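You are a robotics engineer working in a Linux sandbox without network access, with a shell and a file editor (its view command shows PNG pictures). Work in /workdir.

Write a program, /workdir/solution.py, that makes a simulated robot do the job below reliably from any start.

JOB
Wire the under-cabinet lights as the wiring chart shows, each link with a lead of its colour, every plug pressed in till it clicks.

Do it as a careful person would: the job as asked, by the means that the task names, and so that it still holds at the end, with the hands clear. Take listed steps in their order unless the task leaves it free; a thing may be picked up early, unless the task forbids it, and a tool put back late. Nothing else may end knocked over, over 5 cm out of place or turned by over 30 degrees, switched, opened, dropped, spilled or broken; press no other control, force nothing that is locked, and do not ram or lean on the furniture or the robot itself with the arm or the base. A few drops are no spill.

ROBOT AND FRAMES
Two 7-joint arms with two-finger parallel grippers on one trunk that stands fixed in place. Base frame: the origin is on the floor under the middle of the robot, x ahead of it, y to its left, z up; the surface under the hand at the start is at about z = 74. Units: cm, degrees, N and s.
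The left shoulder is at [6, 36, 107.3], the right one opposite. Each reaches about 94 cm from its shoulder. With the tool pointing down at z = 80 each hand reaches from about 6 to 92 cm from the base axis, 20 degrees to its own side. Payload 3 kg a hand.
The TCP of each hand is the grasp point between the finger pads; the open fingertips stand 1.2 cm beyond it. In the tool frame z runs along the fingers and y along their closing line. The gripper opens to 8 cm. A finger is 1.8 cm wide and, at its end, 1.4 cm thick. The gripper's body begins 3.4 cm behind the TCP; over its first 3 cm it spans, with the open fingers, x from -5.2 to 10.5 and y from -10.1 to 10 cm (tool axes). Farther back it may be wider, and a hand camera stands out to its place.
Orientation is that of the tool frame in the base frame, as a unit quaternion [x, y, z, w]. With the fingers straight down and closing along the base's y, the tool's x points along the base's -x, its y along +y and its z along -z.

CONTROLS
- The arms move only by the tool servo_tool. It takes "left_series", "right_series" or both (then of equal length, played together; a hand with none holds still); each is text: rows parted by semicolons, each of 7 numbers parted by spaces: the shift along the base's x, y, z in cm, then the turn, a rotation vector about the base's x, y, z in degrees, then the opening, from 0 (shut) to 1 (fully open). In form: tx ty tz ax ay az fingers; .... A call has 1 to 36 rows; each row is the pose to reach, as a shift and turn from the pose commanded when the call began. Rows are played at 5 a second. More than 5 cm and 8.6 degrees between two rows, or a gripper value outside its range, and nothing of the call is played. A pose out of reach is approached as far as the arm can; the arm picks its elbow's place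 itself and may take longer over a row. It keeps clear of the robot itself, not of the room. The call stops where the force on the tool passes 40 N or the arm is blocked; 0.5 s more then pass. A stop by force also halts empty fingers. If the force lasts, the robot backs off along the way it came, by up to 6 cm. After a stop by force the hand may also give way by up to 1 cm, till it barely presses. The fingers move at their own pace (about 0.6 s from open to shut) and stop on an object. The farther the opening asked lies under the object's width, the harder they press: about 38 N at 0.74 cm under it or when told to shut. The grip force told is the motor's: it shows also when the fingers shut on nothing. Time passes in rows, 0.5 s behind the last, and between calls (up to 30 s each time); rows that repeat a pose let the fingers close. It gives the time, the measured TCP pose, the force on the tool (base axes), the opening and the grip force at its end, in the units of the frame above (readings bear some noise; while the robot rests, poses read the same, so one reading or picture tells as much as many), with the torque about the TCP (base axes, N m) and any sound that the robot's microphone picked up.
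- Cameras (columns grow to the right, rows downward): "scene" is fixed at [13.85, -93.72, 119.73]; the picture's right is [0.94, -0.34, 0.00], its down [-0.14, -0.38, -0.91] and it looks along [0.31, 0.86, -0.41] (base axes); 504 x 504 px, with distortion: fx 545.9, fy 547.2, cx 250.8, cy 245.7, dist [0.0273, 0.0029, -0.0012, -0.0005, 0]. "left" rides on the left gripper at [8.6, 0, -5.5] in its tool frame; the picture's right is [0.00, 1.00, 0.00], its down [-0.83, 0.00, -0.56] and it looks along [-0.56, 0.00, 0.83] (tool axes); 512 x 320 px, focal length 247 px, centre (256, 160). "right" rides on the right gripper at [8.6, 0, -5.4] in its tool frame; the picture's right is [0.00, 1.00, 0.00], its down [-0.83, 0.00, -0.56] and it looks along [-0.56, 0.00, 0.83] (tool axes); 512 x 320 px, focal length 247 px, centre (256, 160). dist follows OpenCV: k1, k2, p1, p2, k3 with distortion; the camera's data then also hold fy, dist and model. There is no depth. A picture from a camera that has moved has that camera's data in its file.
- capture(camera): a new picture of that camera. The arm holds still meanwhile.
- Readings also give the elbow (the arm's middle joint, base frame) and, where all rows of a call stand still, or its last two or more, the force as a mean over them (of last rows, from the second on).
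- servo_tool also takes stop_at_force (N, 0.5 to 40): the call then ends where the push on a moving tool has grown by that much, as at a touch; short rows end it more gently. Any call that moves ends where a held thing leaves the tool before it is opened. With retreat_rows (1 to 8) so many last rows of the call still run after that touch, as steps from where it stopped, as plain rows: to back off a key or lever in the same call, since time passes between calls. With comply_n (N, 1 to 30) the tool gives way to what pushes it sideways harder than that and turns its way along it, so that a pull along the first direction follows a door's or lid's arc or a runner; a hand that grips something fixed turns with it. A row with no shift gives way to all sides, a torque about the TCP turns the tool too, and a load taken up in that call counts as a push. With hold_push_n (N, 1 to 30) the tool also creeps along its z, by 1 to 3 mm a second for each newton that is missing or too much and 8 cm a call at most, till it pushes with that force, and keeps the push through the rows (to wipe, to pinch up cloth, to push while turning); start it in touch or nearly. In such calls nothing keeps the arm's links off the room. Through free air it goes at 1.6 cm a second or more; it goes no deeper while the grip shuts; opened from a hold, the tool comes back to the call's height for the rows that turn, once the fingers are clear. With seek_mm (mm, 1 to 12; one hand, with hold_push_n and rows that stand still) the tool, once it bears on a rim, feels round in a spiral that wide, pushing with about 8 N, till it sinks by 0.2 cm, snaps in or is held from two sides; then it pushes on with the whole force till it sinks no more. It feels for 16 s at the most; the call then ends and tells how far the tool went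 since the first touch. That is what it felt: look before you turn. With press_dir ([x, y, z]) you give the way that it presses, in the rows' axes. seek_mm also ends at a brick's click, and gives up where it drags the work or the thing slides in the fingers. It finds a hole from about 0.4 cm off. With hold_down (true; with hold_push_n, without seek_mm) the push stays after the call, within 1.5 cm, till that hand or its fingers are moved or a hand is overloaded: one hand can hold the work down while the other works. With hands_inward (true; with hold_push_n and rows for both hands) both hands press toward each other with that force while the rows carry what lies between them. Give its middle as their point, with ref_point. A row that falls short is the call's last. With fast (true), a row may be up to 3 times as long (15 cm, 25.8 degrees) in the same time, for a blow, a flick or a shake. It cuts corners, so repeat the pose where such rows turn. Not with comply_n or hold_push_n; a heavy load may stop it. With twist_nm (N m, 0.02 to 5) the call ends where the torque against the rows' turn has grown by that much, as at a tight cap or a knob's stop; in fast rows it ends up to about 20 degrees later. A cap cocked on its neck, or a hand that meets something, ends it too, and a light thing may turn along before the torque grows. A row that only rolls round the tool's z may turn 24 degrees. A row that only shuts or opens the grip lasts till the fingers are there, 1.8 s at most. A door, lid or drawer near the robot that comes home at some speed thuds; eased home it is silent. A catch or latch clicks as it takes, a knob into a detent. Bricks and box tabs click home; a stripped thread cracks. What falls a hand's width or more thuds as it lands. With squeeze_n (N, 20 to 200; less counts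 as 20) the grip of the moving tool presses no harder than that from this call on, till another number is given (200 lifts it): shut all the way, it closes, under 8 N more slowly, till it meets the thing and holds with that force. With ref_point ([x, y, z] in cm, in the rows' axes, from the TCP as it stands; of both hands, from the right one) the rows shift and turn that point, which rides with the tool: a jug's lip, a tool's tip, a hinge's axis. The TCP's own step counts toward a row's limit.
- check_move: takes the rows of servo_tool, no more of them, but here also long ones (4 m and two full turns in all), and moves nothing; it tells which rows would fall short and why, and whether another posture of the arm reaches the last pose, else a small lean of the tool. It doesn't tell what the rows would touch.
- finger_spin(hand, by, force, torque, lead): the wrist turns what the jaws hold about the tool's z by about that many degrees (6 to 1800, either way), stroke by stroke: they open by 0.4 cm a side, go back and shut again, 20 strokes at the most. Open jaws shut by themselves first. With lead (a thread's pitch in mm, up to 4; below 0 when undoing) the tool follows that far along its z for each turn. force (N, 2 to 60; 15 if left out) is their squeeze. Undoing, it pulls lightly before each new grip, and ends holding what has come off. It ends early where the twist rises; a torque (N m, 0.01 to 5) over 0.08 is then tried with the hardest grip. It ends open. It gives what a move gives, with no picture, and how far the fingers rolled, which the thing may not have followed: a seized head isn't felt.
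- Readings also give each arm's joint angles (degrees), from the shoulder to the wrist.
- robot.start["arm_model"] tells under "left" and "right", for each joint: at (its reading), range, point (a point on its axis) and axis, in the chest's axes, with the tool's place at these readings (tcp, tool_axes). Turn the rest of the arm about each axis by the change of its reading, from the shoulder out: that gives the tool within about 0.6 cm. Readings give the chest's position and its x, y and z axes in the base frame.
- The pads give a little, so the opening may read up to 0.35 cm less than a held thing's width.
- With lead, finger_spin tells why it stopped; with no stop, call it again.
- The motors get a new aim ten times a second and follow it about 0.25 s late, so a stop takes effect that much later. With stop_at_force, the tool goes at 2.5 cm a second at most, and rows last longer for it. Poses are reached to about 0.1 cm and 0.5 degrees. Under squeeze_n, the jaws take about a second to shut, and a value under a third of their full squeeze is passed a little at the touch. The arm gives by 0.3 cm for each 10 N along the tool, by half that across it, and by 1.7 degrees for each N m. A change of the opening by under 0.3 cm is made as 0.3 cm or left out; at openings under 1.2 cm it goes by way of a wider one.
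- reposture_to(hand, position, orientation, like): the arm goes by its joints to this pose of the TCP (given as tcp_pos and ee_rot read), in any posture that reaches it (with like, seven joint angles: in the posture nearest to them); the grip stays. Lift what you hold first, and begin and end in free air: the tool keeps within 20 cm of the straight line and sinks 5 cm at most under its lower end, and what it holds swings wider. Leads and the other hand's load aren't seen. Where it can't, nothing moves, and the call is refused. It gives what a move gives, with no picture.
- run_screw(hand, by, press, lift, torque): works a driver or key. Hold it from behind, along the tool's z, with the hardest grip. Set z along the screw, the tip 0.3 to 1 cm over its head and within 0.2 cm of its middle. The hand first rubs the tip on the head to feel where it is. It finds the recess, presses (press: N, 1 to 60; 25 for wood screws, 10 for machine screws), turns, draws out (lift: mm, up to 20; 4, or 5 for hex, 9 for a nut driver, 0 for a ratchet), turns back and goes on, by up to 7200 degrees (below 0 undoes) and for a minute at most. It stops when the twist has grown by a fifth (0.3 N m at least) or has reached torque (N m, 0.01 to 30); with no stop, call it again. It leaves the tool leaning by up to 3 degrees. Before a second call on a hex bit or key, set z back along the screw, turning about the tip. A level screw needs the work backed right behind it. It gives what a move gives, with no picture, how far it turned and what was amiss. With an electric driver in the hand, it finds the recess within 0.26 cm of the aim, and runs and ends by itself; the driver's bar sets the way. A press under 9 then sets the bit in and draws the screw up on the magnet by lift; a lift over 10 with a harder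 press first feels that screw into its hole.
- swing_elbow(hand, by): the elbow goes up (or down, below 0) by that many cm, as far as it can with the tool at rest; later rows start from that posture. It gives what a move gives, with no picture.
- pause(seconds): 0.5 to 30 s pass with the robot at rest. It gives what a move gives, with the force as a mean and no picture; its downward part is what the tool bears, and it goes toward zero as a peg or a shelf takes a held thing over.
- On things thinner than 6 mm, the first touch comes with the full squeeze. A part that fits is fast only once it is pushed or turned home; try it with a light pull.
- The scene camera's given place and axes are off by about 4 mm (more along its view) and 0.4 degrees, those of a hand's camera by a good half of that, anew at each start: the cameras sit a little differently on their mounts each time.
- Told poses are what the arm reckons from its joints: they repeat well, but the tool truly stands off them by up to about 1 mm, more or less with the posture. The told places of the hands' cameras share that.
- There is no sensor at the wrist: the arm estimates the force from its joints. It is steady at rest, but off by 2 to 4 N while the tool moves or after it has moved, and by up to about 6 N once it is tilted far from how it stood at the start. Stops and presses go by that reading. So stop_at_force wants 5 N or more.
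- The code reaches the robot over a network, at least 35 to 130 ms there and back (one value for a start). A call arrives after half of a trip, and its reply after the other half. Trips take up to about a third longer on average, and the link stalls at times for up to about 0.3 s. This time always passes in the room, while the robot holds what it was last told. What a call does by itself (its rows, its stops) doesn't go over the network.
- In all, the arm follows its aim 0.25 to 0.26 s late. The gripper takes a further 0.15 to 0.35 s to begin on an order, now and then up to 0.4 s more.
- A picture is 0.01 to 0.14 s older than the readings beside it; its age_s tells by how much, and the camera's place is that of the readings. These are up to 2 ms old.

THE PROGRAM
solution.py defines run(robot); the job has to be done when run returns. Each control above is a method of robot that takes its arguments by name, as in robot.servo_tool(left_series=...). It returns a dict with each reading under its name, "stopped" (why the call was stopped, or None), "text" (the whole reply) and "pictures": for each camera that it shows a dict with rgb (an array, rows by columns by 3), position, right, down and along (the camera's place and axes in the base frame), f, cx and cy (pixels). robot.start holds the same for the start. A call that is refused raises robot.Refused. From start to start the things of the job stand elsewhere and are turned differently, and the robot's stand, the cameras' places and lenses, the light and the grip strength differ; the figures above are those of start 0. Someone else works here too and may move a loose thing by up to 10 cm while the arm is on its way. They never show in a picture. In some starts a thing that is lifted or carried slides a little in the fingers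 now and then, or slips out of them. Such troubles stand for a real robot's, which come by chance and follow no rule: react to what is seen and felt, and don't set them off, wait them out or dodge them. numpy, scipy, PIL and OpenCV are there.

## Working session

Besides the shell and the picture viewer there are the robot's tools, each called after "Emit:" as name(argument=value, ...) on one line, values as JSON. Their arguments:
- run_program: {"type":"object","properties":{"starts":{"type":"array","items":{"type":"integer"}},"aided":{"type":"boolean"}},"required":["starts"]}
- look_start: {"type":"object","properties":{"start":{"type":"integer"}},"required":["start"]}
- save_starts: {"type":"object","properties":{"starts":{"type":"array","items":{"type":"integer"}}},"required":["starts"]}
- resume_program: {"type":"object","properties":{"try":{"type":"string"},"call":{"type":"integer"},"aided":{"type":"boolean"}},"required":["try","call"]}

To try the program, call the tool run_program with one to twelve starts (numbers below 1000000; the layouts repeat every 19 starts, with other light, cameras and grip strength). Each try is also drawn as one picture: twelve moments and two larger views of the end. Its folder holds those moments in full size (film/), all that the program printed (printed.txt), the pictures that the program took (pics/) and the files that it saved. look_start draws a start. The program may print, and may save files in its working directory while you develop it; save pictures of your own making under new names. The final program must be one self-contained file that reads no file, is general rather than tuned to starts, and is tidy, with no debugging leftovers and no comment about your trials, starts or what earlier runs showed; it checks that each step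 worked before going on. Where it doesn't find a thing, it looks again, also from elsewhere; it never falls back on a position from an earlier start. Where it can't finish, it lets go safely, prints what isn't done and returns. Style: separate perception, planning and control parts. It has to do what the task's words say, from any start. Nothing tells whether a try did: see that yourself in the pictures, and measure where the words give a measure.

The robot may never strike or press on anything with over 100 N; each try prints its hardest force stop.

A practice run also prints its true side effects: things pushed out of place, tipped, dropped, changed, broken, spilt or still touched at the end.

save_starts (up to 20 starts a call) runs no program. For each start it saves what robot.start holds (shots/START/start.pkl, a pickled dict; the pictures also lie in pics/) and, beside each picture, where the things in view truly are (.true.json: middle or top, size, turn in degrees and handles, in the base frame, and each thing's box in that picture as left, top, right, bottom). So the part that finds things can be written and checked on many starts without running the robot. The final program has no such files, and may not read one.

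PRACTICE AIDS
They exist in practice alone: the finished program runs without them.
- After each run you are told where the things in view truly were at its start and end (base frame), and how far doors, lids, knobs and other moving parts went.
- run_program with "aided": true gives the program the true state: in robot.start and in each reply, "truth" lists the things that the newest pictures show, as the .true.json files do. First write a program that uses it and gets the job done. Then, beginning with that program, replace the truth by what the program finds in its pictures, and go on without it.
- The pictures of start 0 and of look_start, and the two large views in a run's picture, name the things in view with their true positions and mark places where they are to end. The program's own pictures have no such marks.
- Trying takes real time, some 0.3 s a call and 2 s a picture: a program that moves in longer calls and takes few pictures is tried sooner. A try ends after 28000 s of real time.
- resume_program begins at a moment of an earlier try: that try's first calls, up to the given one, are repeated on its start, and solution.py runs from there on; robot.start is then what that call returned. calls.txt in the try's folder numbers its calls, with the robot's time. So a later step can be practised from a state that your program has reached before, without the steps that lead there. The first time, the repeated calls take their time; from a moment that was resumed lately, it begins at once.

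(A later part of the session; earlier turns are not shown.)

```bash
cd /workdir && cat dev/p2_plan.py
```

```text
# ======================================================================================================
# Planning
# ======================================================================================================

CAMERA_IN_TOOL, CAMERA_PITCH = np.array([8.6, 0.0, -5.45]), 56.0
GATE_Z, LOOSE_CARRY_Z, TETHERED_CARRY_Z = TABLE_Z + 32.0, TABLE_Z + 22.0, TABLE_Z + 16.0
GRIP_BACK, OVER_SOCKET, NEAREST_LIFT_X = 3.1, 1.8, 39.0
FACE_OFFSET, EDGE_OFFSET = 0.93, 0.55
FULL_WIDTH, APPROACH_WIDTH, RELEASE_WIDTH = 8.0, 2.9, 2.2
INFEASIBLE = 1e3

# Places (board frame) that a tethered plug from the hub's far side passes on its way to a socket. Coming straight over
# the hub, the hand would drive the cord's slack ahead of it and under the plug; from the side, it keeps it behind.
DETOURS = {
    "sink IN": ((0.9, -4.4, 17.0), (10.9, -3.4, 17.0), (10.9, 6.9, 16.0)),
    "range IN": ((0.9, 3.5, 17.0), (10.9, 2.5, 17.0), (10.9, -6.9, 16.0)),
}

# Sockets in which a plug bound for the back row may rest, to be gripped anew more steeply than on the table.
RESTS = {"sink IN": "hub IN", "range IN": "hub 3"}


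def crowding(gap, least, ample):
    """The cost of a gap: nothing when it is ample, infeasible under the least."""
    return (1 - ramp(gap, least, ample)) ** 2 + INFEASIBLE * (gap < least)


def edge_points(boxes, spacing):
    """Points along the edges of boxes."""
    points = []
    for low, high in boxes:
        for a, b in itertools.combinations(box_corners(low, high), 2):
            if np.count_nonzero(a != b) == 1:
                points.append(np.linspace(a, b, 1 + int(np.ceil(np.linalg.norm(a - b) / spacing))))
    return np.unique(np.round(np.concatenate(points), 2), axis=0)


def cord_between(one, other):
    """The likely run of the cord between two plugs: a smooth curve of the cord's length."""
    a, b, share = one.at(RELIEF_END), other.at(RELIEF_END), np.linspace(0, 1, 26)[:, None]
    for reach in np.arange(2.0, 18.0, 0.5):
        curve = ((1 - share) ** 3 * a + 3 * share * (1 - share) ** 2 * (a - reach * one.axis)
                 + 3 * share ** 2 * (1 - share) * (b - reach * other.axis) + share ** 3 * b)
        if np.linalg.norm(np.diff(curve, axis=0), axis=1).sum() > CORD_LENGTH - 2:
            break
    return curve


def tether(seated, free):
    """The likely run of a cord from a seated plug to a free one, which it leaves straight; without its last part."""
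    a, apex, share = seated.at(RELIEF_END), free.at(RELIEF_END + 11), np.linspace(0, 1, 13)[:, None]
    curve = (1 - share) ** 2 * a + 2 * share * (1 - share) * (a - 6 * seated.axis) + share ** 2 * apex
    return np.r_[curve, free.at(RELIEF_END + np.arange(10, 5, -1))]


def cord_piece(colour, point, along, board):
    """A piece of cord as if it were a plug, so placed that a grip on that plug takes the cord at this point."""
    axis, height = unit(along * [1, 1, 0]), max(point[2], board.place[2] + 0.55)
    return Plug(colour, np.r_[point[:2], height] + (GRIP_BACK - BODY_MIDDLE) * axis, axis)


def covers(upper, lower):
    """Whether a lead lies on another: where two cross, the cord that its plug holds up runs over the other's loop."""
    legs = np.concatenate([plug.at(np.arange(11.0)) for plug in upper])
    return upper != lower and np.linalg.norm((cord_between(*lower)[4:-4, None] - legs)[..., :2], axis=-1).min() < 1.2


class Obstacles:
    """The table, the board, the chart and seated plugs, which are firm, and loose plugs and cords, which give way."""

    def __init__(self, board, seated=(), loose=(), cords=()):
        self.board = board
        self.boxes = [standing_box(box) for box in (PLATE, KNOB, *(box for box, _ in DEVICES))]
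        corners = np.concatenate([box_corners(*box)[1::2] for box in self.boxes])
        self.firm = np.concatenate([np.c_[to_outer(board.pose, corners), np.zeros(len(corners))],
                                    *map(self._spheres, seated)])
        self.loose = np.concatenate([np.zeros((0, 4)), *map(self._spheres, loose)])
        cords = np.concatenate([np.zeros((0, 3)), *cords])
        self.cords = np.c_[cords, np.full(len(cords), CORD_RADIUS)]

    @staticmethod
    def _spheres(plug):
        return np.c_[plug.at([0.4, 1.5, 2.3, 3.1, 4.3]), [0.3, 0.75, 0.75, 0.75, 0.35]]

    def distance(self, points, boxes):
        """Distance of points from the table, the chart, the next workplace and boxes on the board."""
        local = to_inner(self.board.pose, points).astype(np.float32)
        x, y, z = np.moveaxis(local, -1, 0)
        lean = np.radians(CHART_LEAN)
        chart = np.maximum.reduce([(CHART_FOOT - x) * np.cos(lean) + z * np.sin(lean), z - CHART_TOP,
                                   np.abs(y) - CHART_HALF_WIDTH])
        distance = np.minimum.reduce([z, chart, box_distance(local, *standing_box(NEIGHBOUR))])
        near = (z < max(high[2] for _, high in boxes) + 12) & (x > -12)
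        distance[near] = np.minimum.reduce([distance[near]] + [box_distance(local[near], *box) for box in boxes])
        return distance

    def headroom(self, points):
        """Distance of points from the table, the chart and the room that the board takes with its plugs in."""
        return self.distance(points, [standing_box(PLATE[:4] + (8.5,))])

    def room_around(self, points):
        """Least distance of points from loose plugs and cords."""
        things = np.concatenate([self.loose, self.cords])
        return np.linalg.norm(points[:, None] - things[:, :3], axis=-1).min(initial=20.0)

    @staticmethod
    def _from_hand(poses, width, spheres):
        """Gaps between the hand at poses and those of the spheres that lie near any of them."""
        places = poses[..., :3, 3].reshape(-1, 3)
        spheres = spheres[box_distance(spheres[:, :3], places.min(0), places.max(0)) < 18]
        local = to_inner(poses, spheres[:, :3]).astype(np.float32)
        distances = [box_distance(local, *box) for box in HAND_BOXES + finger_boxes(width)]
        return np.minimum.reduce(distances) - spheres[:, 3]

    def clearance(self, poses, width):
        """Least gap between the hand at these poses and the firm things."""
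        outline = np.concatenate([edge_points(HAND_BOXES, 1.5), edge_points(finger_boxes(width), 1.2)])
        return np.minimum(self.distance(to_outer(poses, outline), self.boxes).min(-1),
                          self._from_hand(poses, width, self.firm).min(-1, initial=20.0))

    def squeeze(self, poses, width):
        """Least gap between the hand at these poses and the loose plugs."""
        return self._from_hand(poses, width, self.loose).min(-1, initial=20.0)

    def brush(self, poses, width):
        """How much the hand at these poses would push cords and, worse, loose plugs aside."""
        cords, plugs = (np.minimum(self._from_hand(poses, width, spheres) - 0.5, 0)
                        for spheres in (self.cords, self.loose))
        return np.sqrt((cords ** 2).sum(-1) + 25 * (plugs ** 2).sum(-1))


class Arm:
    """The kinematics of one arm, for many postures at once."""

    def __init__(self, model, chest, side):
        self.side, self.zero = side, np.array(model["at"], float)
        self.low, self.high = np.array(model["range"], float).T
        self.points = to_outer(chest, model["point"])
        self.axes = unit(np.array(model["axis"], float) @ chest[:3, :3].T)
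        self.tool = chest @ make_pose(model["tcp"], Rotation.from_matrix(np.array(model["tool_axes"]).T).as_matrix())
        self.shoulders = to_outer(chest, np.array(model["point"][1]) * [[1, 1, 1], [1, -1, 1]])

    def forward(self, joints):
        """The tool's poses, the points and axes of the joints, and the Jacobians (lengths in units of 25 cm)."""
        rotation, shift = np.tile(np.eye(3), (len(joints), 1, 1)), np.zeros((len(joints), 3))
        points, axes = [], []
        for point, axis, angle in zip(self.points, self.axes, np.radians(joints - self.zero).T):
            points.append(rotation @ point + shift)
            axes.append(rotation @ axis)
            cross = np.cross(np.eye(3), axis)
            rotation = rotation @ (np.eye(3) + np.multiply.outer(np.sin(angle), cross)
                                   + np.multiply.outer(1 - np.cos(angle), cross @ cross))
            shift = points[-1] - rotation @ point
        tool, points, axes = make_pose(shift, rotation) @ self.tool, np.stack(points, 1), np.stack(axes, 1)
        return tool, points, axes, np.concatenate([np.cross(axes, tool[:, None, :3, 3] - points) / 25, axes], 2)

    def solve(self, joints, targets, rounds, centring):
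        """Postures near the given ones that reach the targets, drawn a little toward the joints' middles."""
        middle, half = (self.low + self.high) / 2, (self.high - self.low) / 2
        for left in range(rounds, 0, -1):
            tool, _, _, jacobian = self.forward(joints)
            error = np.c_[(targets[:, :3, 3] - tool[:, :3, 3]) / 25,
                          np.radians(rotation_vector(targets[:, :3, :3] @ transposed(tool[:, :3, :3])))]
            error /= np.maximum(1, np.linalg.norm(error, axis=1, keepdims=True) / 0.5)
            wish = -centring * (left > 1) * ((joints - middle) / half) ** 3
            error -= (wish[:, None] @ jacobian)[:, 0]
            weights = np.linalg.solve(transposed(jacobian) @ jacobian + 1e-3 * np.eye(6), error[..., None])
            joints = np.clip(joints + np.degrees(wish + (jacobian @ weights)[..., 0]), self.low, self.high)
        return joints

    def strain(self, joints, targets, obstacles):
        """The cost of postures: for nearness to the joints' ends, to a singularity and to things."""
        tool, points, axes, jacobian = self.forward(joints)
        distance, angle = pose_gap(tool, targets)
        margin = np.minimum(joints - self.low, self.high - joints)
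        dexterity = np.sqrt(np.abs(np.linalg.eigvalsh(transposed(jacobian) @ jacobian)[:, 0]))
        elbow, wrist, bulge = points[:, 3], points[:, 5], -7.5 * self.side * axes[:, 5]
        links = np.stack([tool[:, :3, 3] - back * tool[:, :3, 2] for back in (16, 25)]
                         + [wrist, wrist + bulge, 0.75 * wrist + 0.25 * elbow + 0.7 * bulge,
                            0.4 * wrist + 0.6 * elbow, elbow], 1)
        to_columns = np.min([box_distance(links, top - 40 * UP, top + 10 * UP) for top in self.shoulders], (0, 2))
        gap = np.minimum(obstacles.headroom(links).min(1) - 6.0, to_columns - 16.0)
        return (crowding(margin, 4, 30).sum(1) + 1.5 * crowding(dexterity, 0.08, 0.35) + 1.5 * crowding(gap, 0, 5)
                + INFEASIBLE * ((distance > 0.5) | (angle > 2)))

    def track(self, joints, paths, obstacles):
        """The worst strain on each path (second axis; the first runs along it) when it is begun in these postures."""
        joints = self.solve(joints, paths[0], 2, 0.0)
        cost, alive = np.zeros(len(joints)), np.arange(len(joints))
        for targets in [paths[0], *subdivide(paths, 7.0, 15.0)]:
            before, joints = joints, self.solve(joints, targets[alive], 3, 0.005)
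            whirl = (np.abs(joints - before)[:, :6].max(1) / 40) ** 2
            cost[alive] = np.maximum(cost[alive], self.strain(joints, targets[alive], obstacles) + whirl)
            alive, joints = alive[cost[alive] < INFEASIBLE], joints[cost[alive] < INFEASIBLE]
            if not len(alive):
                break
        return cost

    def postures_for(self, paths, obstacles, random, seeds):
        """For each path the best posture to begin it in, and its cost."""
        count = paths.shape[1]
        paths = np.repeat(paths, seeds, axis=1)
        spread = random.uniform(-1, 1, (count * seeds, 7)) * [70, 40, 70, 40, 160, 40, 150]
        first = self.solve(np.clip([0, 10, 0, 115, 0, 50, -45] + spread, self.low, self.high), paths[0], 30, 0.2)
        cost = self.track(first, paths, obstacles)
        best = cost.reshape(count, seeds).argmin(1) + seeds * np.arange(count)
        return first[best], cost[best]


def viewpoint(target, azimuth, elevation, distance):
    """The tool's pose at which its camera looks at a target; at azimuth 0 it looks from the robot's side."""
    rotation = turn("z", azimuth) @ turn("y", elevation - CAMERA_PITCH) @ DOWN
    along = turn("z", azimuth) @ turn("y", elevation) @ [1.0, 0.0, 0.0]
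    return make_pose(np.asarray(target) - distance * along - rotation @ CAMERA_IN_TOOL, rotation)


def gate_over(poses):
    """Poses high over these, where the arm is free to change its posture."""
    place = poses[..., :3, 3]
    return make_pose(np.stack([np.clip(place[..., 0], 44, 58), place[..., 1], np.maximum(place[..., 2], GATE_Z)], -1),
                     poses[..., :3, :3])


def at_height(poses, height):
    return shifted(poses, np.multiply.outer(height - poses[..., 2, 3], UP))


def grip_pose(slant, offset):
    """The tool in a plug's frame: slanted against the plug (above 0 with the camera on the pin's side)."""
    slant = np.asarray(slant, float)
    return make_pose(np.stack(np.broadcast_arrays(np.sign(slant) * offset, 0.0, -GRIP_BACK), -1), turn("y", -slant))


def leaning(grip, lean):
    """A grip with its plug leant about the tip, so that the hand stands more upright."""
    return make_pose(np.zeros(3), turn("y", lean * np.sign(grip[0, 3]))) @ grip


def toward_plug(tool, grip, distance):
    """A tool's pose, moved square to the plug that it grips, so that the plug comes deeper between the fingers."""
    return shifted(tool, -distance * np.sign(grip[0, 3]) * (tool @ np.linalg.inv(grip))[:3, 0])


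def backed_off(frames, tools, distance):
    """Tool poses drawn back from plugs, half along the fingers and half square to the plug."""
    back = -tools[..., :3, 2]
    square = unit(back - frames[..., :3, 2] * (back * frames[..., :3, 2]).sum(-1, keepdims=True))
    return shifted(tools, distance * unit(back + square))


def airlift(starts, descent, height, long_way):
    """Ways up from poses, across at a height and down through others. Across, the hand may roll the long way round."""
    lifted, staged = at_height(starts, height), at_height(descent[0], height)
    lifted[:, 0, 3] = np.maximum(lifted[:, 0, 3], NEAREST_LIFT_X)
    z0, z1 = lifted[:, :3, 2], staged[:, :3, 2]
    pivot, swing = np.cross(z0, z1), np.degrees(np.arccos(np.clip((z0 * z1).sum(-1), -1, 1)))
    rest = transposed(turn(pivot, swing) @ lifted[:, :3, :3]) @ staged[:, :3, :3]
    roll = np.degrees(np.arctan2(rest[:, 1, 0], rest[:, 0, 0]))
    roll = roll - 360 * np.sign(roll) * long_way
    crossing = [make_pose(lifted[:, :3, 3] * (1 - share) + staged[:, :3, 3] * share,
                          turn(pivot, swing * share) @ lifted[:, :3, :3] @ turn("z", roll * share))
                for share in np.linspace(0, 1, 7)]
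    return np.array([shifted(starts, 2.0 * UP), *crossing, *descent])


@dataclass
class Entry:
    """How an arm begins a path: at a gate, in a posture."""
    hand: str
    gate: np.ndarray
    joints: np.ndarray
    cost: float


@dataclass
class Transfer:
    """A way to take a plug and bring it to a goal."""
    entry: Entry
    plug: Plug
    goal: Plug
    frame: np.ndarray       # the plug's frame, with y the way the fingers close
    grip: np.ndarray        # the tool in that frame
    hover: np.ndarray
    carry: np.ndarray       # the tool's poses after the grasp


def cheapest_first(transfers):
    return sorted(transfers, key=lambda transfer: transfer.entry.cost)


class Planner:
    """Chooses the arm, the grasp, the way and the hand's bearing at the socket."""

    ARCH_BEARING, ARCH_SPAN = 68.0, 7.5

    # Slants of the hand against a plug, with their costs. The cord of a raised plug is apt to catch on the camera.
    LYING_SLANTS = {40: 0.1, 46: 0.2, 55: 0.4, 65: 0.7, 75: 1.3, -58: 0.5, -65: 0.7, -75: 1.3}
    UPRIGHT_SLANTS = {28: 1.0, 34: 0.3, 42: 0.1, 50: 0.0, 60: 0.4, 72: 1.1, -34: 4.0, -50: 3.0, -60: 1.2, -72: 1.5}
    CORD_SLANTS = {90: 0.0, -90: 0.0, 75: 0.6, -75: 0.6}

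    # Leans of a tethered plug as it meets its socket, with their costs: in the back row the hand has to stand steeply.
    LEANS = {0: 0.0, 8: 2.2}

    # A plug that slips kinks its cord, so a tethered one is rather made to land anew than moved at a higher cost.
    FAIR_COST = 6.0

    def __init__(self, arms):
        self.arms, self.random = arms, np.random.default_rng(0)
        self.variety = 0.0      # chance in the costs, so that a new try differs from a failed one

    def chance(self, count):
        return self.variety * self.random.random(count)

    def jitter(self, size):
        return size * self.variety * self.random.uniform(-1, 1)

    def can_follow(self, hand, joints, path, obstacles):
        """Whether the arm, from this posture, keeps clear of things and of its joints' ends on a path."""
        return self.arms[hand].track(np.array([joints], float), np.array(path)[:, None], obstacles)[0] < INFEASIBLE

    def tours(self, hands, poses, obstacles):
        """Ways to begin a round of viewpoints, best first."""
        path = np.array([gate_over(poses[0]), *poses, gate_over(poses[-1])])
        if obstacles.clearance(np.array(subdivide(path, 3.0, 15.0)), FULL_WIDTH).min() < 1.0:
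            return []
        entries = []
        for rank, hand in enumerate(hands):
            joints, cost = self.arms[hand].postures_for(path[:, None], obstacles, self.random, 60)
            entries += [Entry(hand, path[0], joints[0], cost[0] + 0.6 * rank)] * int(cost[0] < INFEASIBLE)
        return sorted(entries, key=lambda entry: entry.cost)

    def grasps(self, plug, obstacles, slants, rolls):
        """The costs, rolls, slants and offsets of the grips that can be had on a plug.

        A grip by two edges is less sure than one by two faces, and has to lie nearer to the middle of the pads.
        """
        roll, slant = np.array(list(itertools.product(rolls, slants)), float).T
        edgewise = np.sin(np.radians(2 * roll)) ** 2
        offset = np.where(edgewise > 0.5, EDGE_OFFSET, FACE_OFFSET)
        frames = plug.frame() @ make_pose(np.zeros(3), turn("z", roll))
        tools = frames @ grip_pose(slant, offset)
        way_in = np.array([backed_off(frames, tools, distance) for distance in (1.5, 3.5, 6.0, 9.0)])
        cost = (crowding(obstacles.clearance(tools, APPROACH_WIDTH), 0.0, 0.8)
                + crowding(obstacles.clearance(way_in, APPROACH_WIDTH).min(0), 0.3, 1.5)
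                + 0.7 * obstacles.brush(np.array([tools, *way_in]), APPROACH_WIDTH).max(0)
                + INFEASIBLE * plug.lying * (obstacles.squeeze(tools, APPROACH_WIDTH) < -0.6)
                + edgewise ** 2 + np.array([slants[key] for key in slant]) + self.chance(len(roll)))
        return list(zip(*(column[cost < INFEASIBLE] for column in (cost, roll, slant, offset))))

    def insertions(self, seated, grip, obstacles):
        """The rolls and frames of a plug in its socket, and their costs for this grip."""
        rolls = np.arange(0, 360, 10.0)
        frames = seated.frame() @ make_pose(np.zeros(3), turn("z", rolls))
        home = frames @ grip
        cost = (crowding(obstacles.clearance(home, RELEASE_WIDTH), 0.2, 1.2)
                + crowding(obstacles.clearance(backed_off(frames, home, 4.0), RELEASE_WIDTH), 0.3, 1.5)
                + 0.15 * obstacles.brush(home, RELEASE_WIDTH)
                + 0.6 * (1 + np.sign(grip[0, 3]) * frames[:, :3, 0] @ obstacles.board.pose[:3, 0]))
        return rolls, frames, cost + self.chance(len(rolls))

    def landing(self, seated, rolls, obstacles, bias, skew):
        """The costs of rolls of a lead's only seated plug, by where its cord arches and lets the other plug land."""
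        front, left = [[-1, 0, 0], [0, 1, 0]] @ (obstacles.board.pose[:3, :3] @ turn("z", skew)).T
        arch = (seated.frame()[:3, :3] @ turn("z", rolls))[:, :, 1]
        places = seated.centre + self.ARCH_SPAN * arch + 1.5 * front
        gaps = np.linalg.norm(places[:, None, :2] - obstacles.loose[:, :2], axis=-1).min(1, initial=10.0)
        return (15 * (arch @ front - np.sin(np.radians(self.ARCH_BEARING))) ** 2 + 1 - ramp(gaps, 1.5, 4.5)
                + np.maximum(bias * arch @ left, 0))

    def transfers(self, plug, socket, at_plug, at_socket, tethered):
        """Ways to bring a plug over a socket, best first. Unless it is tethered, its cord bends toward its y."""
        board, by_grip, options = at_plug.board, {}, []
        seated, bias, skew = board.seated_plug(plug.colour, socket), self.jitter(6), self.jitter(30 * self.variety)
        if plug.lying:
            plug = plug.rolled(90 * round(plug.roll / 90) - plug.roll)
        choices = (self.LYING_SLANTS, range(0, 360, 90)) if plug.lying else (self.UPRIGHT_SLANTS, range(0, 360, 15))
        for (grasp_cost, roll, slant, offset), lean in itertools.product(self.grasps(plug, at_plug, *choices),
                                                                         self.LEANS if tethered else [0]):
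            grip = grip_pose(slant, offset)
            if (slant, offset, lean) not in by_grip:
                by_grip[slant, offset, lean] = self.insertions(seated, leaning(grip, lean), at_socket)
            rolls, ends, cost = by_grip[slant, offset, lean]
            held = roll if offset == EDGE_OFFSET else 90 * round(roll / 90)     # the pads turn the faces their way
            if tethered:
                cost = cost + grasp_cost + self.LEANS[lean] + (pose_gap(plug.frame(roll), ends)[1] / 130) ** 2
            else:
                cost = cost + grasp_cost + self.landing(seated, rolls - held, at_socket, bias, skew)
            options += [(cost[k], plug.rolled(roll - held), seated.rolled(rolls[k] - held), held,
                         grip, leaning(grip, lean))
                        for k in np.argsort(cost)[:12 if plug.lying else 4] if cost[k] < INFEASIBLE]
        if not tethered:
            return self._best_ways(options, self.loose_route(board), (False, True), at_socket)
        ways = self._best_ways(options, self.tethered_route(plug, socket, board), (False,), at_socket)
        return [transfer for transfer in ways if transfer.entry.cost < self.FAIR_COST + 3 * self.variety]

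    def loose_route(self, board):
        """High enough for the other plug to hang free, down before the board, and in to the socket."""
        run_up = (6 + self.jitter(3)) * board.pose[:3, 0]

        def route(grasp, home, long_way):
            over = shifted(home, (OVER_SOCKET + PIN_END) * UP)
            return airlift(grasp, [shifted(over, -run_up), over], LOOSE_CARRY_Z, long_way)

        return route

    @staticmethod
    def tethered_route(plug, socket, board):
        """No higher than the cord allows, and round the plug's seated mate where it would have to pass over it."""
        detour, y = DETOURS.get(socket, ()), to_inner(board.pose, [plug.centre])[0, 1]
        if detour and abs(y - detour[0][1]) > abs(y - detour[-1][1]):
            detour = ()

        def route(grasp, home, long_way):
            over = shifted(home, (OVER_SOCKET + PIN_END) * UP)
            descent = [make_pose(board.point(place), over[:, :3, :3]) for place in detour] + [over]
            return airlift(grasp, descent, max(TETHERED_CARRY_Z, descent[0][:, 2, 3].max()), long_way)

        return route

    def lay_downs(self, plug, cord, obstacles):
        """Ways to lift a lead by its cord and draw it out in free room, with its plugs trailing toward the board."""
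        board, spots, options = obstacles.board, [], []
        for y in range(-36, 37, 4):
            room = obstacles.room_around(to_outer(board.pose, [(x, y, 0.5) for x in range(-26, -2, 3)]))
            spots.append((4 * (1 - ramp(room, 2, 9)) + abs(y) / 40 + self.chance(1)[0], y))
        for k in (8, 10, 12, 14, 16):
            piece = cord_piece(plug.colour, cord[k], cord[k + 1] - cord[k - 1], board)
            side = np.sign((plug.centre - cord[k]) @ piece.frame()[:3, 1])
            for cost, roll, slant, offset in self.grasps(piece, obstacles, self.CORD_SLANTS, (0, 180)):
                grip = grip_pose(slant, offset)
                for (crowd, y), bearing in itertools.product(sorted(spots)[:3], (-20, 0, 20)):
                    along = board.pose[:3, :3] @ turn("z", bearing) @ [0.0, -side, 0.0]
                    goal = cord_piece(plug.colour, board.point((-25.0, y, 1.0)), along, board)
                    options.append((cost + crowd + abs(k - 12) / 4 + abs(bearing) / 40, piece, goal, roll, grip, grip))

        def route(grasp, home, long_way):
            arc = [shifted(home, back * board.pose[:3, 0] + up * UP)
                   for back, up in ((19, 18), (9, 15), (3, 8), (0, 0))]
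            return airlift(grasp, arc, LOOSE_CARRY_Z, long_way)

        return self._best_ways(options, route, (False, True), obstacles)

    def _best_ways(self, options, route, long_ways, obstacles):
        """Transfers for the cheapest options; where there are few, postures are searched for more widely."""
        options, found = sorted(options, key=lambda option: option[0]), []
        for first, seeds in ((0, 12), (40, 12), (80, 12), (120, 12), (0, 60), (40, 60), (160, 20)):
            if first < len(options) and (len(found) < 6 or found[0].entry.cost > options[first][0] + 1.5 * seeds / 12):
                batch = [option + (way,) for option in options[first:first + 40] for way in long_ways]
                found = cheapest_first(found + self._ways(batch, route, obstacles, seeds))
        return found

    def _ways(self, options, route, obstacles, seeds):
        """The transfers that an arm can follow.

        An option is a cost, a plug, its goal, a roll, the tool in the frames of those two, and a way round.
        """
        cost, plugs, goals, rolls, grips, last_grips, long_way = map(np.array, zip(*options))
        frames, ends = (np.array([plug.frame(roll) for plug, roll in zip(column, rolls)]) for column in (plugs, goals))
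        grasp, home = frames @ grips, ends @ last_grips
        hover, away, carry = backed_off(frames, grasp, 9.0), backed_off(ends, home, 6.0), route(grasp, home, long_way)
        cost = cost + crowding(obstacles.clearance(np.array(subdivide(carry, 3.0, 20.0)), 1.3).min(0), 0.3, 1.5)
        paths = np.array([gate_over(hover), hover, grasp, *carry, home, away, at_height(away, GATE_Z)])
        found = []
        for hand in HANDS:
            joints, strain = self.arms[hand].postures_for(paths, obstacles, self.random, seeds)
            found += [Transfer(Entry(hand, paths[0, k], joints[k], cost[k] + strain[k]), plugs[k], goals[k], frames[k],
                               grips[k], hover[k], carry[:, k]) for k in np.flatnonzero(cost + strain < INFEASIBLE)]
        return found
```

```bash
cd /workdir && cat dev/p3_control.py && cat dev/build.py && cat dev/resume.py && cat tmp/e33.py
```

```text
# ======================================================================================================
# Control
# ======================================================================================================

class Setback(Exception):
    """A step did not work out."""


class Refusal(Setback):
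    """The robot refused a call; nothing moved."""


class Rig:
    """The robot's controls, in terms of poses, with its newest readings."""

    def __init__(self, robot):
        self.robot, self.readings = robot, dict(robot.start)
        self.mounts = {hand: np.zeros(6) for hand in HANDS}
        self.opening = {hand: FULL_WIDTH for hand in HANDS}
        self.sounds = []
        chest = make_pose(self.readings["chest position"], np.array(self.readings["chest axes"]).T)
        self.arms = {hand: Arm(robot.start["arm_model"][hand], chest, SIDE[hand]) for hand in HANDS}

    def call(self, control, **arguments):
        try:
            reply = getattr(self.robot, control)(**arguments)
        except self.robot.Refused as refusal:
            raise Refusal(f"{control} was refused: {refusal}") from None
        self.readings.update(reply)
        self.sounds += [sound for line in reply["text"].splitlines() if line.startswith("heard")
                        for sound in re.findall("snap|pop", line)]
        return reply

    def pose(self, hand):
        return make_pose(self.readings[hand + "_tcp_pos"],
                         Rotation.from_quat(self.readings[hand + "_ee_rot"]).as_matrix())

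    def joints(self, hand):
        return self.readings[hand + "_joint angles"]

    def width(self, hand):
        return self.readings[hand + "_gripper_width"]

    def holds_plug(self, hand):
        return self.opening[hand] == 0 and 1.0 < self.width(hand) < 1.9

    def view(self, hand):
        picture = self.call("capture", camera=hand)["pictures"][hand]
        return View(picture, hand, self.pose(hand), self.width(hand), self.mounts[hand])

    def series(self, hand, poses):
        """The rows that lead the hand through poses, as an argument of servo_tool."""
        start, poses = self.pose(hand), np.array(poses)
        rows = np.c_[poses[:, :3, 3] - start[:3, 3], rotation_vector(poses[:, :3, :3] @ start[:3, :3].T),
                     np.full(len(poses), self.opening[hand] / FULL_WIDTH)]
        return {hand + "_series": ";".join(" ".join(f"{value:.3f}" for value in row) for row in rows)}

    def in_reach(self, hand, poses):
        """Whether the arm can follow a path from where it stands."""
        poses = subdivide([self.pose(hand), *poses], 40.0, 50.0)
        return "every row is in reach" in self.call("check_move", **self.series(hand, poses))["text"]

    def follow(self, hand, poses, step=4.0, angle=7.5, **options):
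        """Move through poses. Gives why the move was stopped, or None."""
        rows = subdivide([self.pose(hand), *poses], step, angle)
        while rows:
            turned = pose_gap(self.pose(hand), np.array(rows[:36]))[1]
            count = max(1, int(np.argmax(np.r_[turned, 180] > 150)))
            part, rows = subdivide([self.pose(hand), rows[0]], 4.8, 8.3) + rows[1:count], rows[count:]
            part, rows = part[:36], part[36:] + rows
            stopped = self.call("servo_tool", **self.series(hand, part), **options)["stopped"]
            if stopped:
                return stopped
        return None

    def go(self, hand, poses, **options):
        """Move through poses, which must succeed. A move that begins under load ends short, and is then completed."""
        for rest, within in ((poses, 0.25), (poses[-1:], 0.6)):
            stopped = self.follow(hand, rest, **options)
            distance, angle = pose_gap(self.pose(hand), poses[-1])
            if not stopped and distance < within and angle < 3.0:
                return
            if stopped or distance > 3.0:
                break
        raise Setback(f"the {hand} hand did not arrive: {stopped or 'it fell short'}")

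    def stay(self, hand, rows, **options):
        return self.call("servo_tool", **self.series(hand, [self.pose(hand)] * rows), **options)["stopped"]

    def seek(self, hand, force):
        """Feel downward for a hole and press into it. Tells whether the tool sank in."""
        felt = self.stay(hand, 3, hold_push_n=force, seek_mm=6, press_dir=[0, 0, -1]) or ""
        went = re.search(r"first touch: \[[^]]*, (\S+)\]", self.readings["text"])
        return "sank" in felt or bool(went) and float(went[1]) < -0.25

    def set_fingers(self, hand, width):
        self.opening[hand] = width
        self.stay(hand, 4)

    def reposture(self, hand, pose, joints, halvings=2):
        """Go by the joints from one high pose to another; a way that is refused is tried in halves."""
        try:
            self.call("reposture_to", hand=hand, position=pose[:3, 3].tolist(),
                      orientation=Rotation.from_matrix(pose[:3, :3]).as_quat().tolist(), like=list(map(float, joints)))
        except Refusal:
            if not halvings:
                raise
            middle = (np.array(self.joints(hand)) + joints) / 2
            rotation = self.arms[hand].forward(middle[None])[0][0, :3, :3]
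            via = gate_over(make_pose((self.pose(hand)[:3, 3] + pose[:3, 3]) / 2 + 4 * UP, rotation))
            self.reposture(hand, via, middle, halvings - 1)
            self.reposture(hand, pose, joints, halvings - 1)
        if pose_gap(self.pose(hand), pose)[0] > 1.5:
            raise Setback(f"the {hand} arm did not reach its new posture")

import sys,glob,re
s=''.join(open(f).read() for f in sorted(glob.glob('/workdir/dev/p[0-9]_*.py')))
if 'final' in sys.argv:
    s=s.replace('def note(*words):\n    pass\n\n\n','')
    s=re.sub(r'(?m)^ +(note|note_truth|dev_view|dev_scene)\(.*\n','',s)
else:
    s+='\n'+open('/workdir/dev/rec.py').read()+open('/workdir/dev/hook.py').read()
    for a in sys.argv[1:]: s+='\n'+(open(a).read() if a.endswith('.py') else a)+'\n'
open('/workdir/solution.py','w').write(s); compile(s,'solution.py','exec'); print(len(s.split('\n')),'lines')
def restore(robot,run,seated=()):
    s=_pk.load(open('/workdir/shots/0/start.pkl','rb'))
    for k in s:
        if k not in robot.start and k!='truth': robot.start[k]=s[k]
    w=Wiring(robot); line=[l for l in open(f'/workdir/runs/{run}/trace.txt') if l.startswith('board [')][-1]
    w.board=Board(*map(float,re.search(r'board \[(.*?)\]',line)[1].split()))
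    for h in HANDS: w.rig.mounts[h][:]=eval(re.search(h+r"': array\((\[.*?\])",line)[1])
    for col,sock,roll in seated: w.seated[sock]=w.board.seated_plug(col,sock).rolled(roll)
    for h in HANDS:
        if abs(w.rig.pose(h)[1,3])>58: w.parked.add(h)
    return w
def carry_on(robot,run,seated,steps=60):
    w=restore(robot,run)
    for col,sock,y in seated: w.seated[sock]=w.board.seated_plug(col,sock).facing(np.array([y[0],y[1],0.]),1.0)
    w.survey_due=True; w.locate_board=lambda:None; w.STEPS=steps
    return w
def _run(robot):
    s=_pk.load(open('/workdir/shots/0/start.pkl','rb'))
    for k in s:
        if k not in robot.start and k!='truth': robot.start[k]=s[k]
    rig=Rig(robot); h=min(HANDS,key=lambda h:abs(rig.pose(h)[1,3]))
    note(h,rig.pose(h).round(2).tolist(),rig.width(h),robot.start[h+'_contact_force'])
    rig.view(h); note([(t['centre'],t.get('yaw'),t.get('tilt')) for t in robot.truth if 'white barrel' in t['name']])
```

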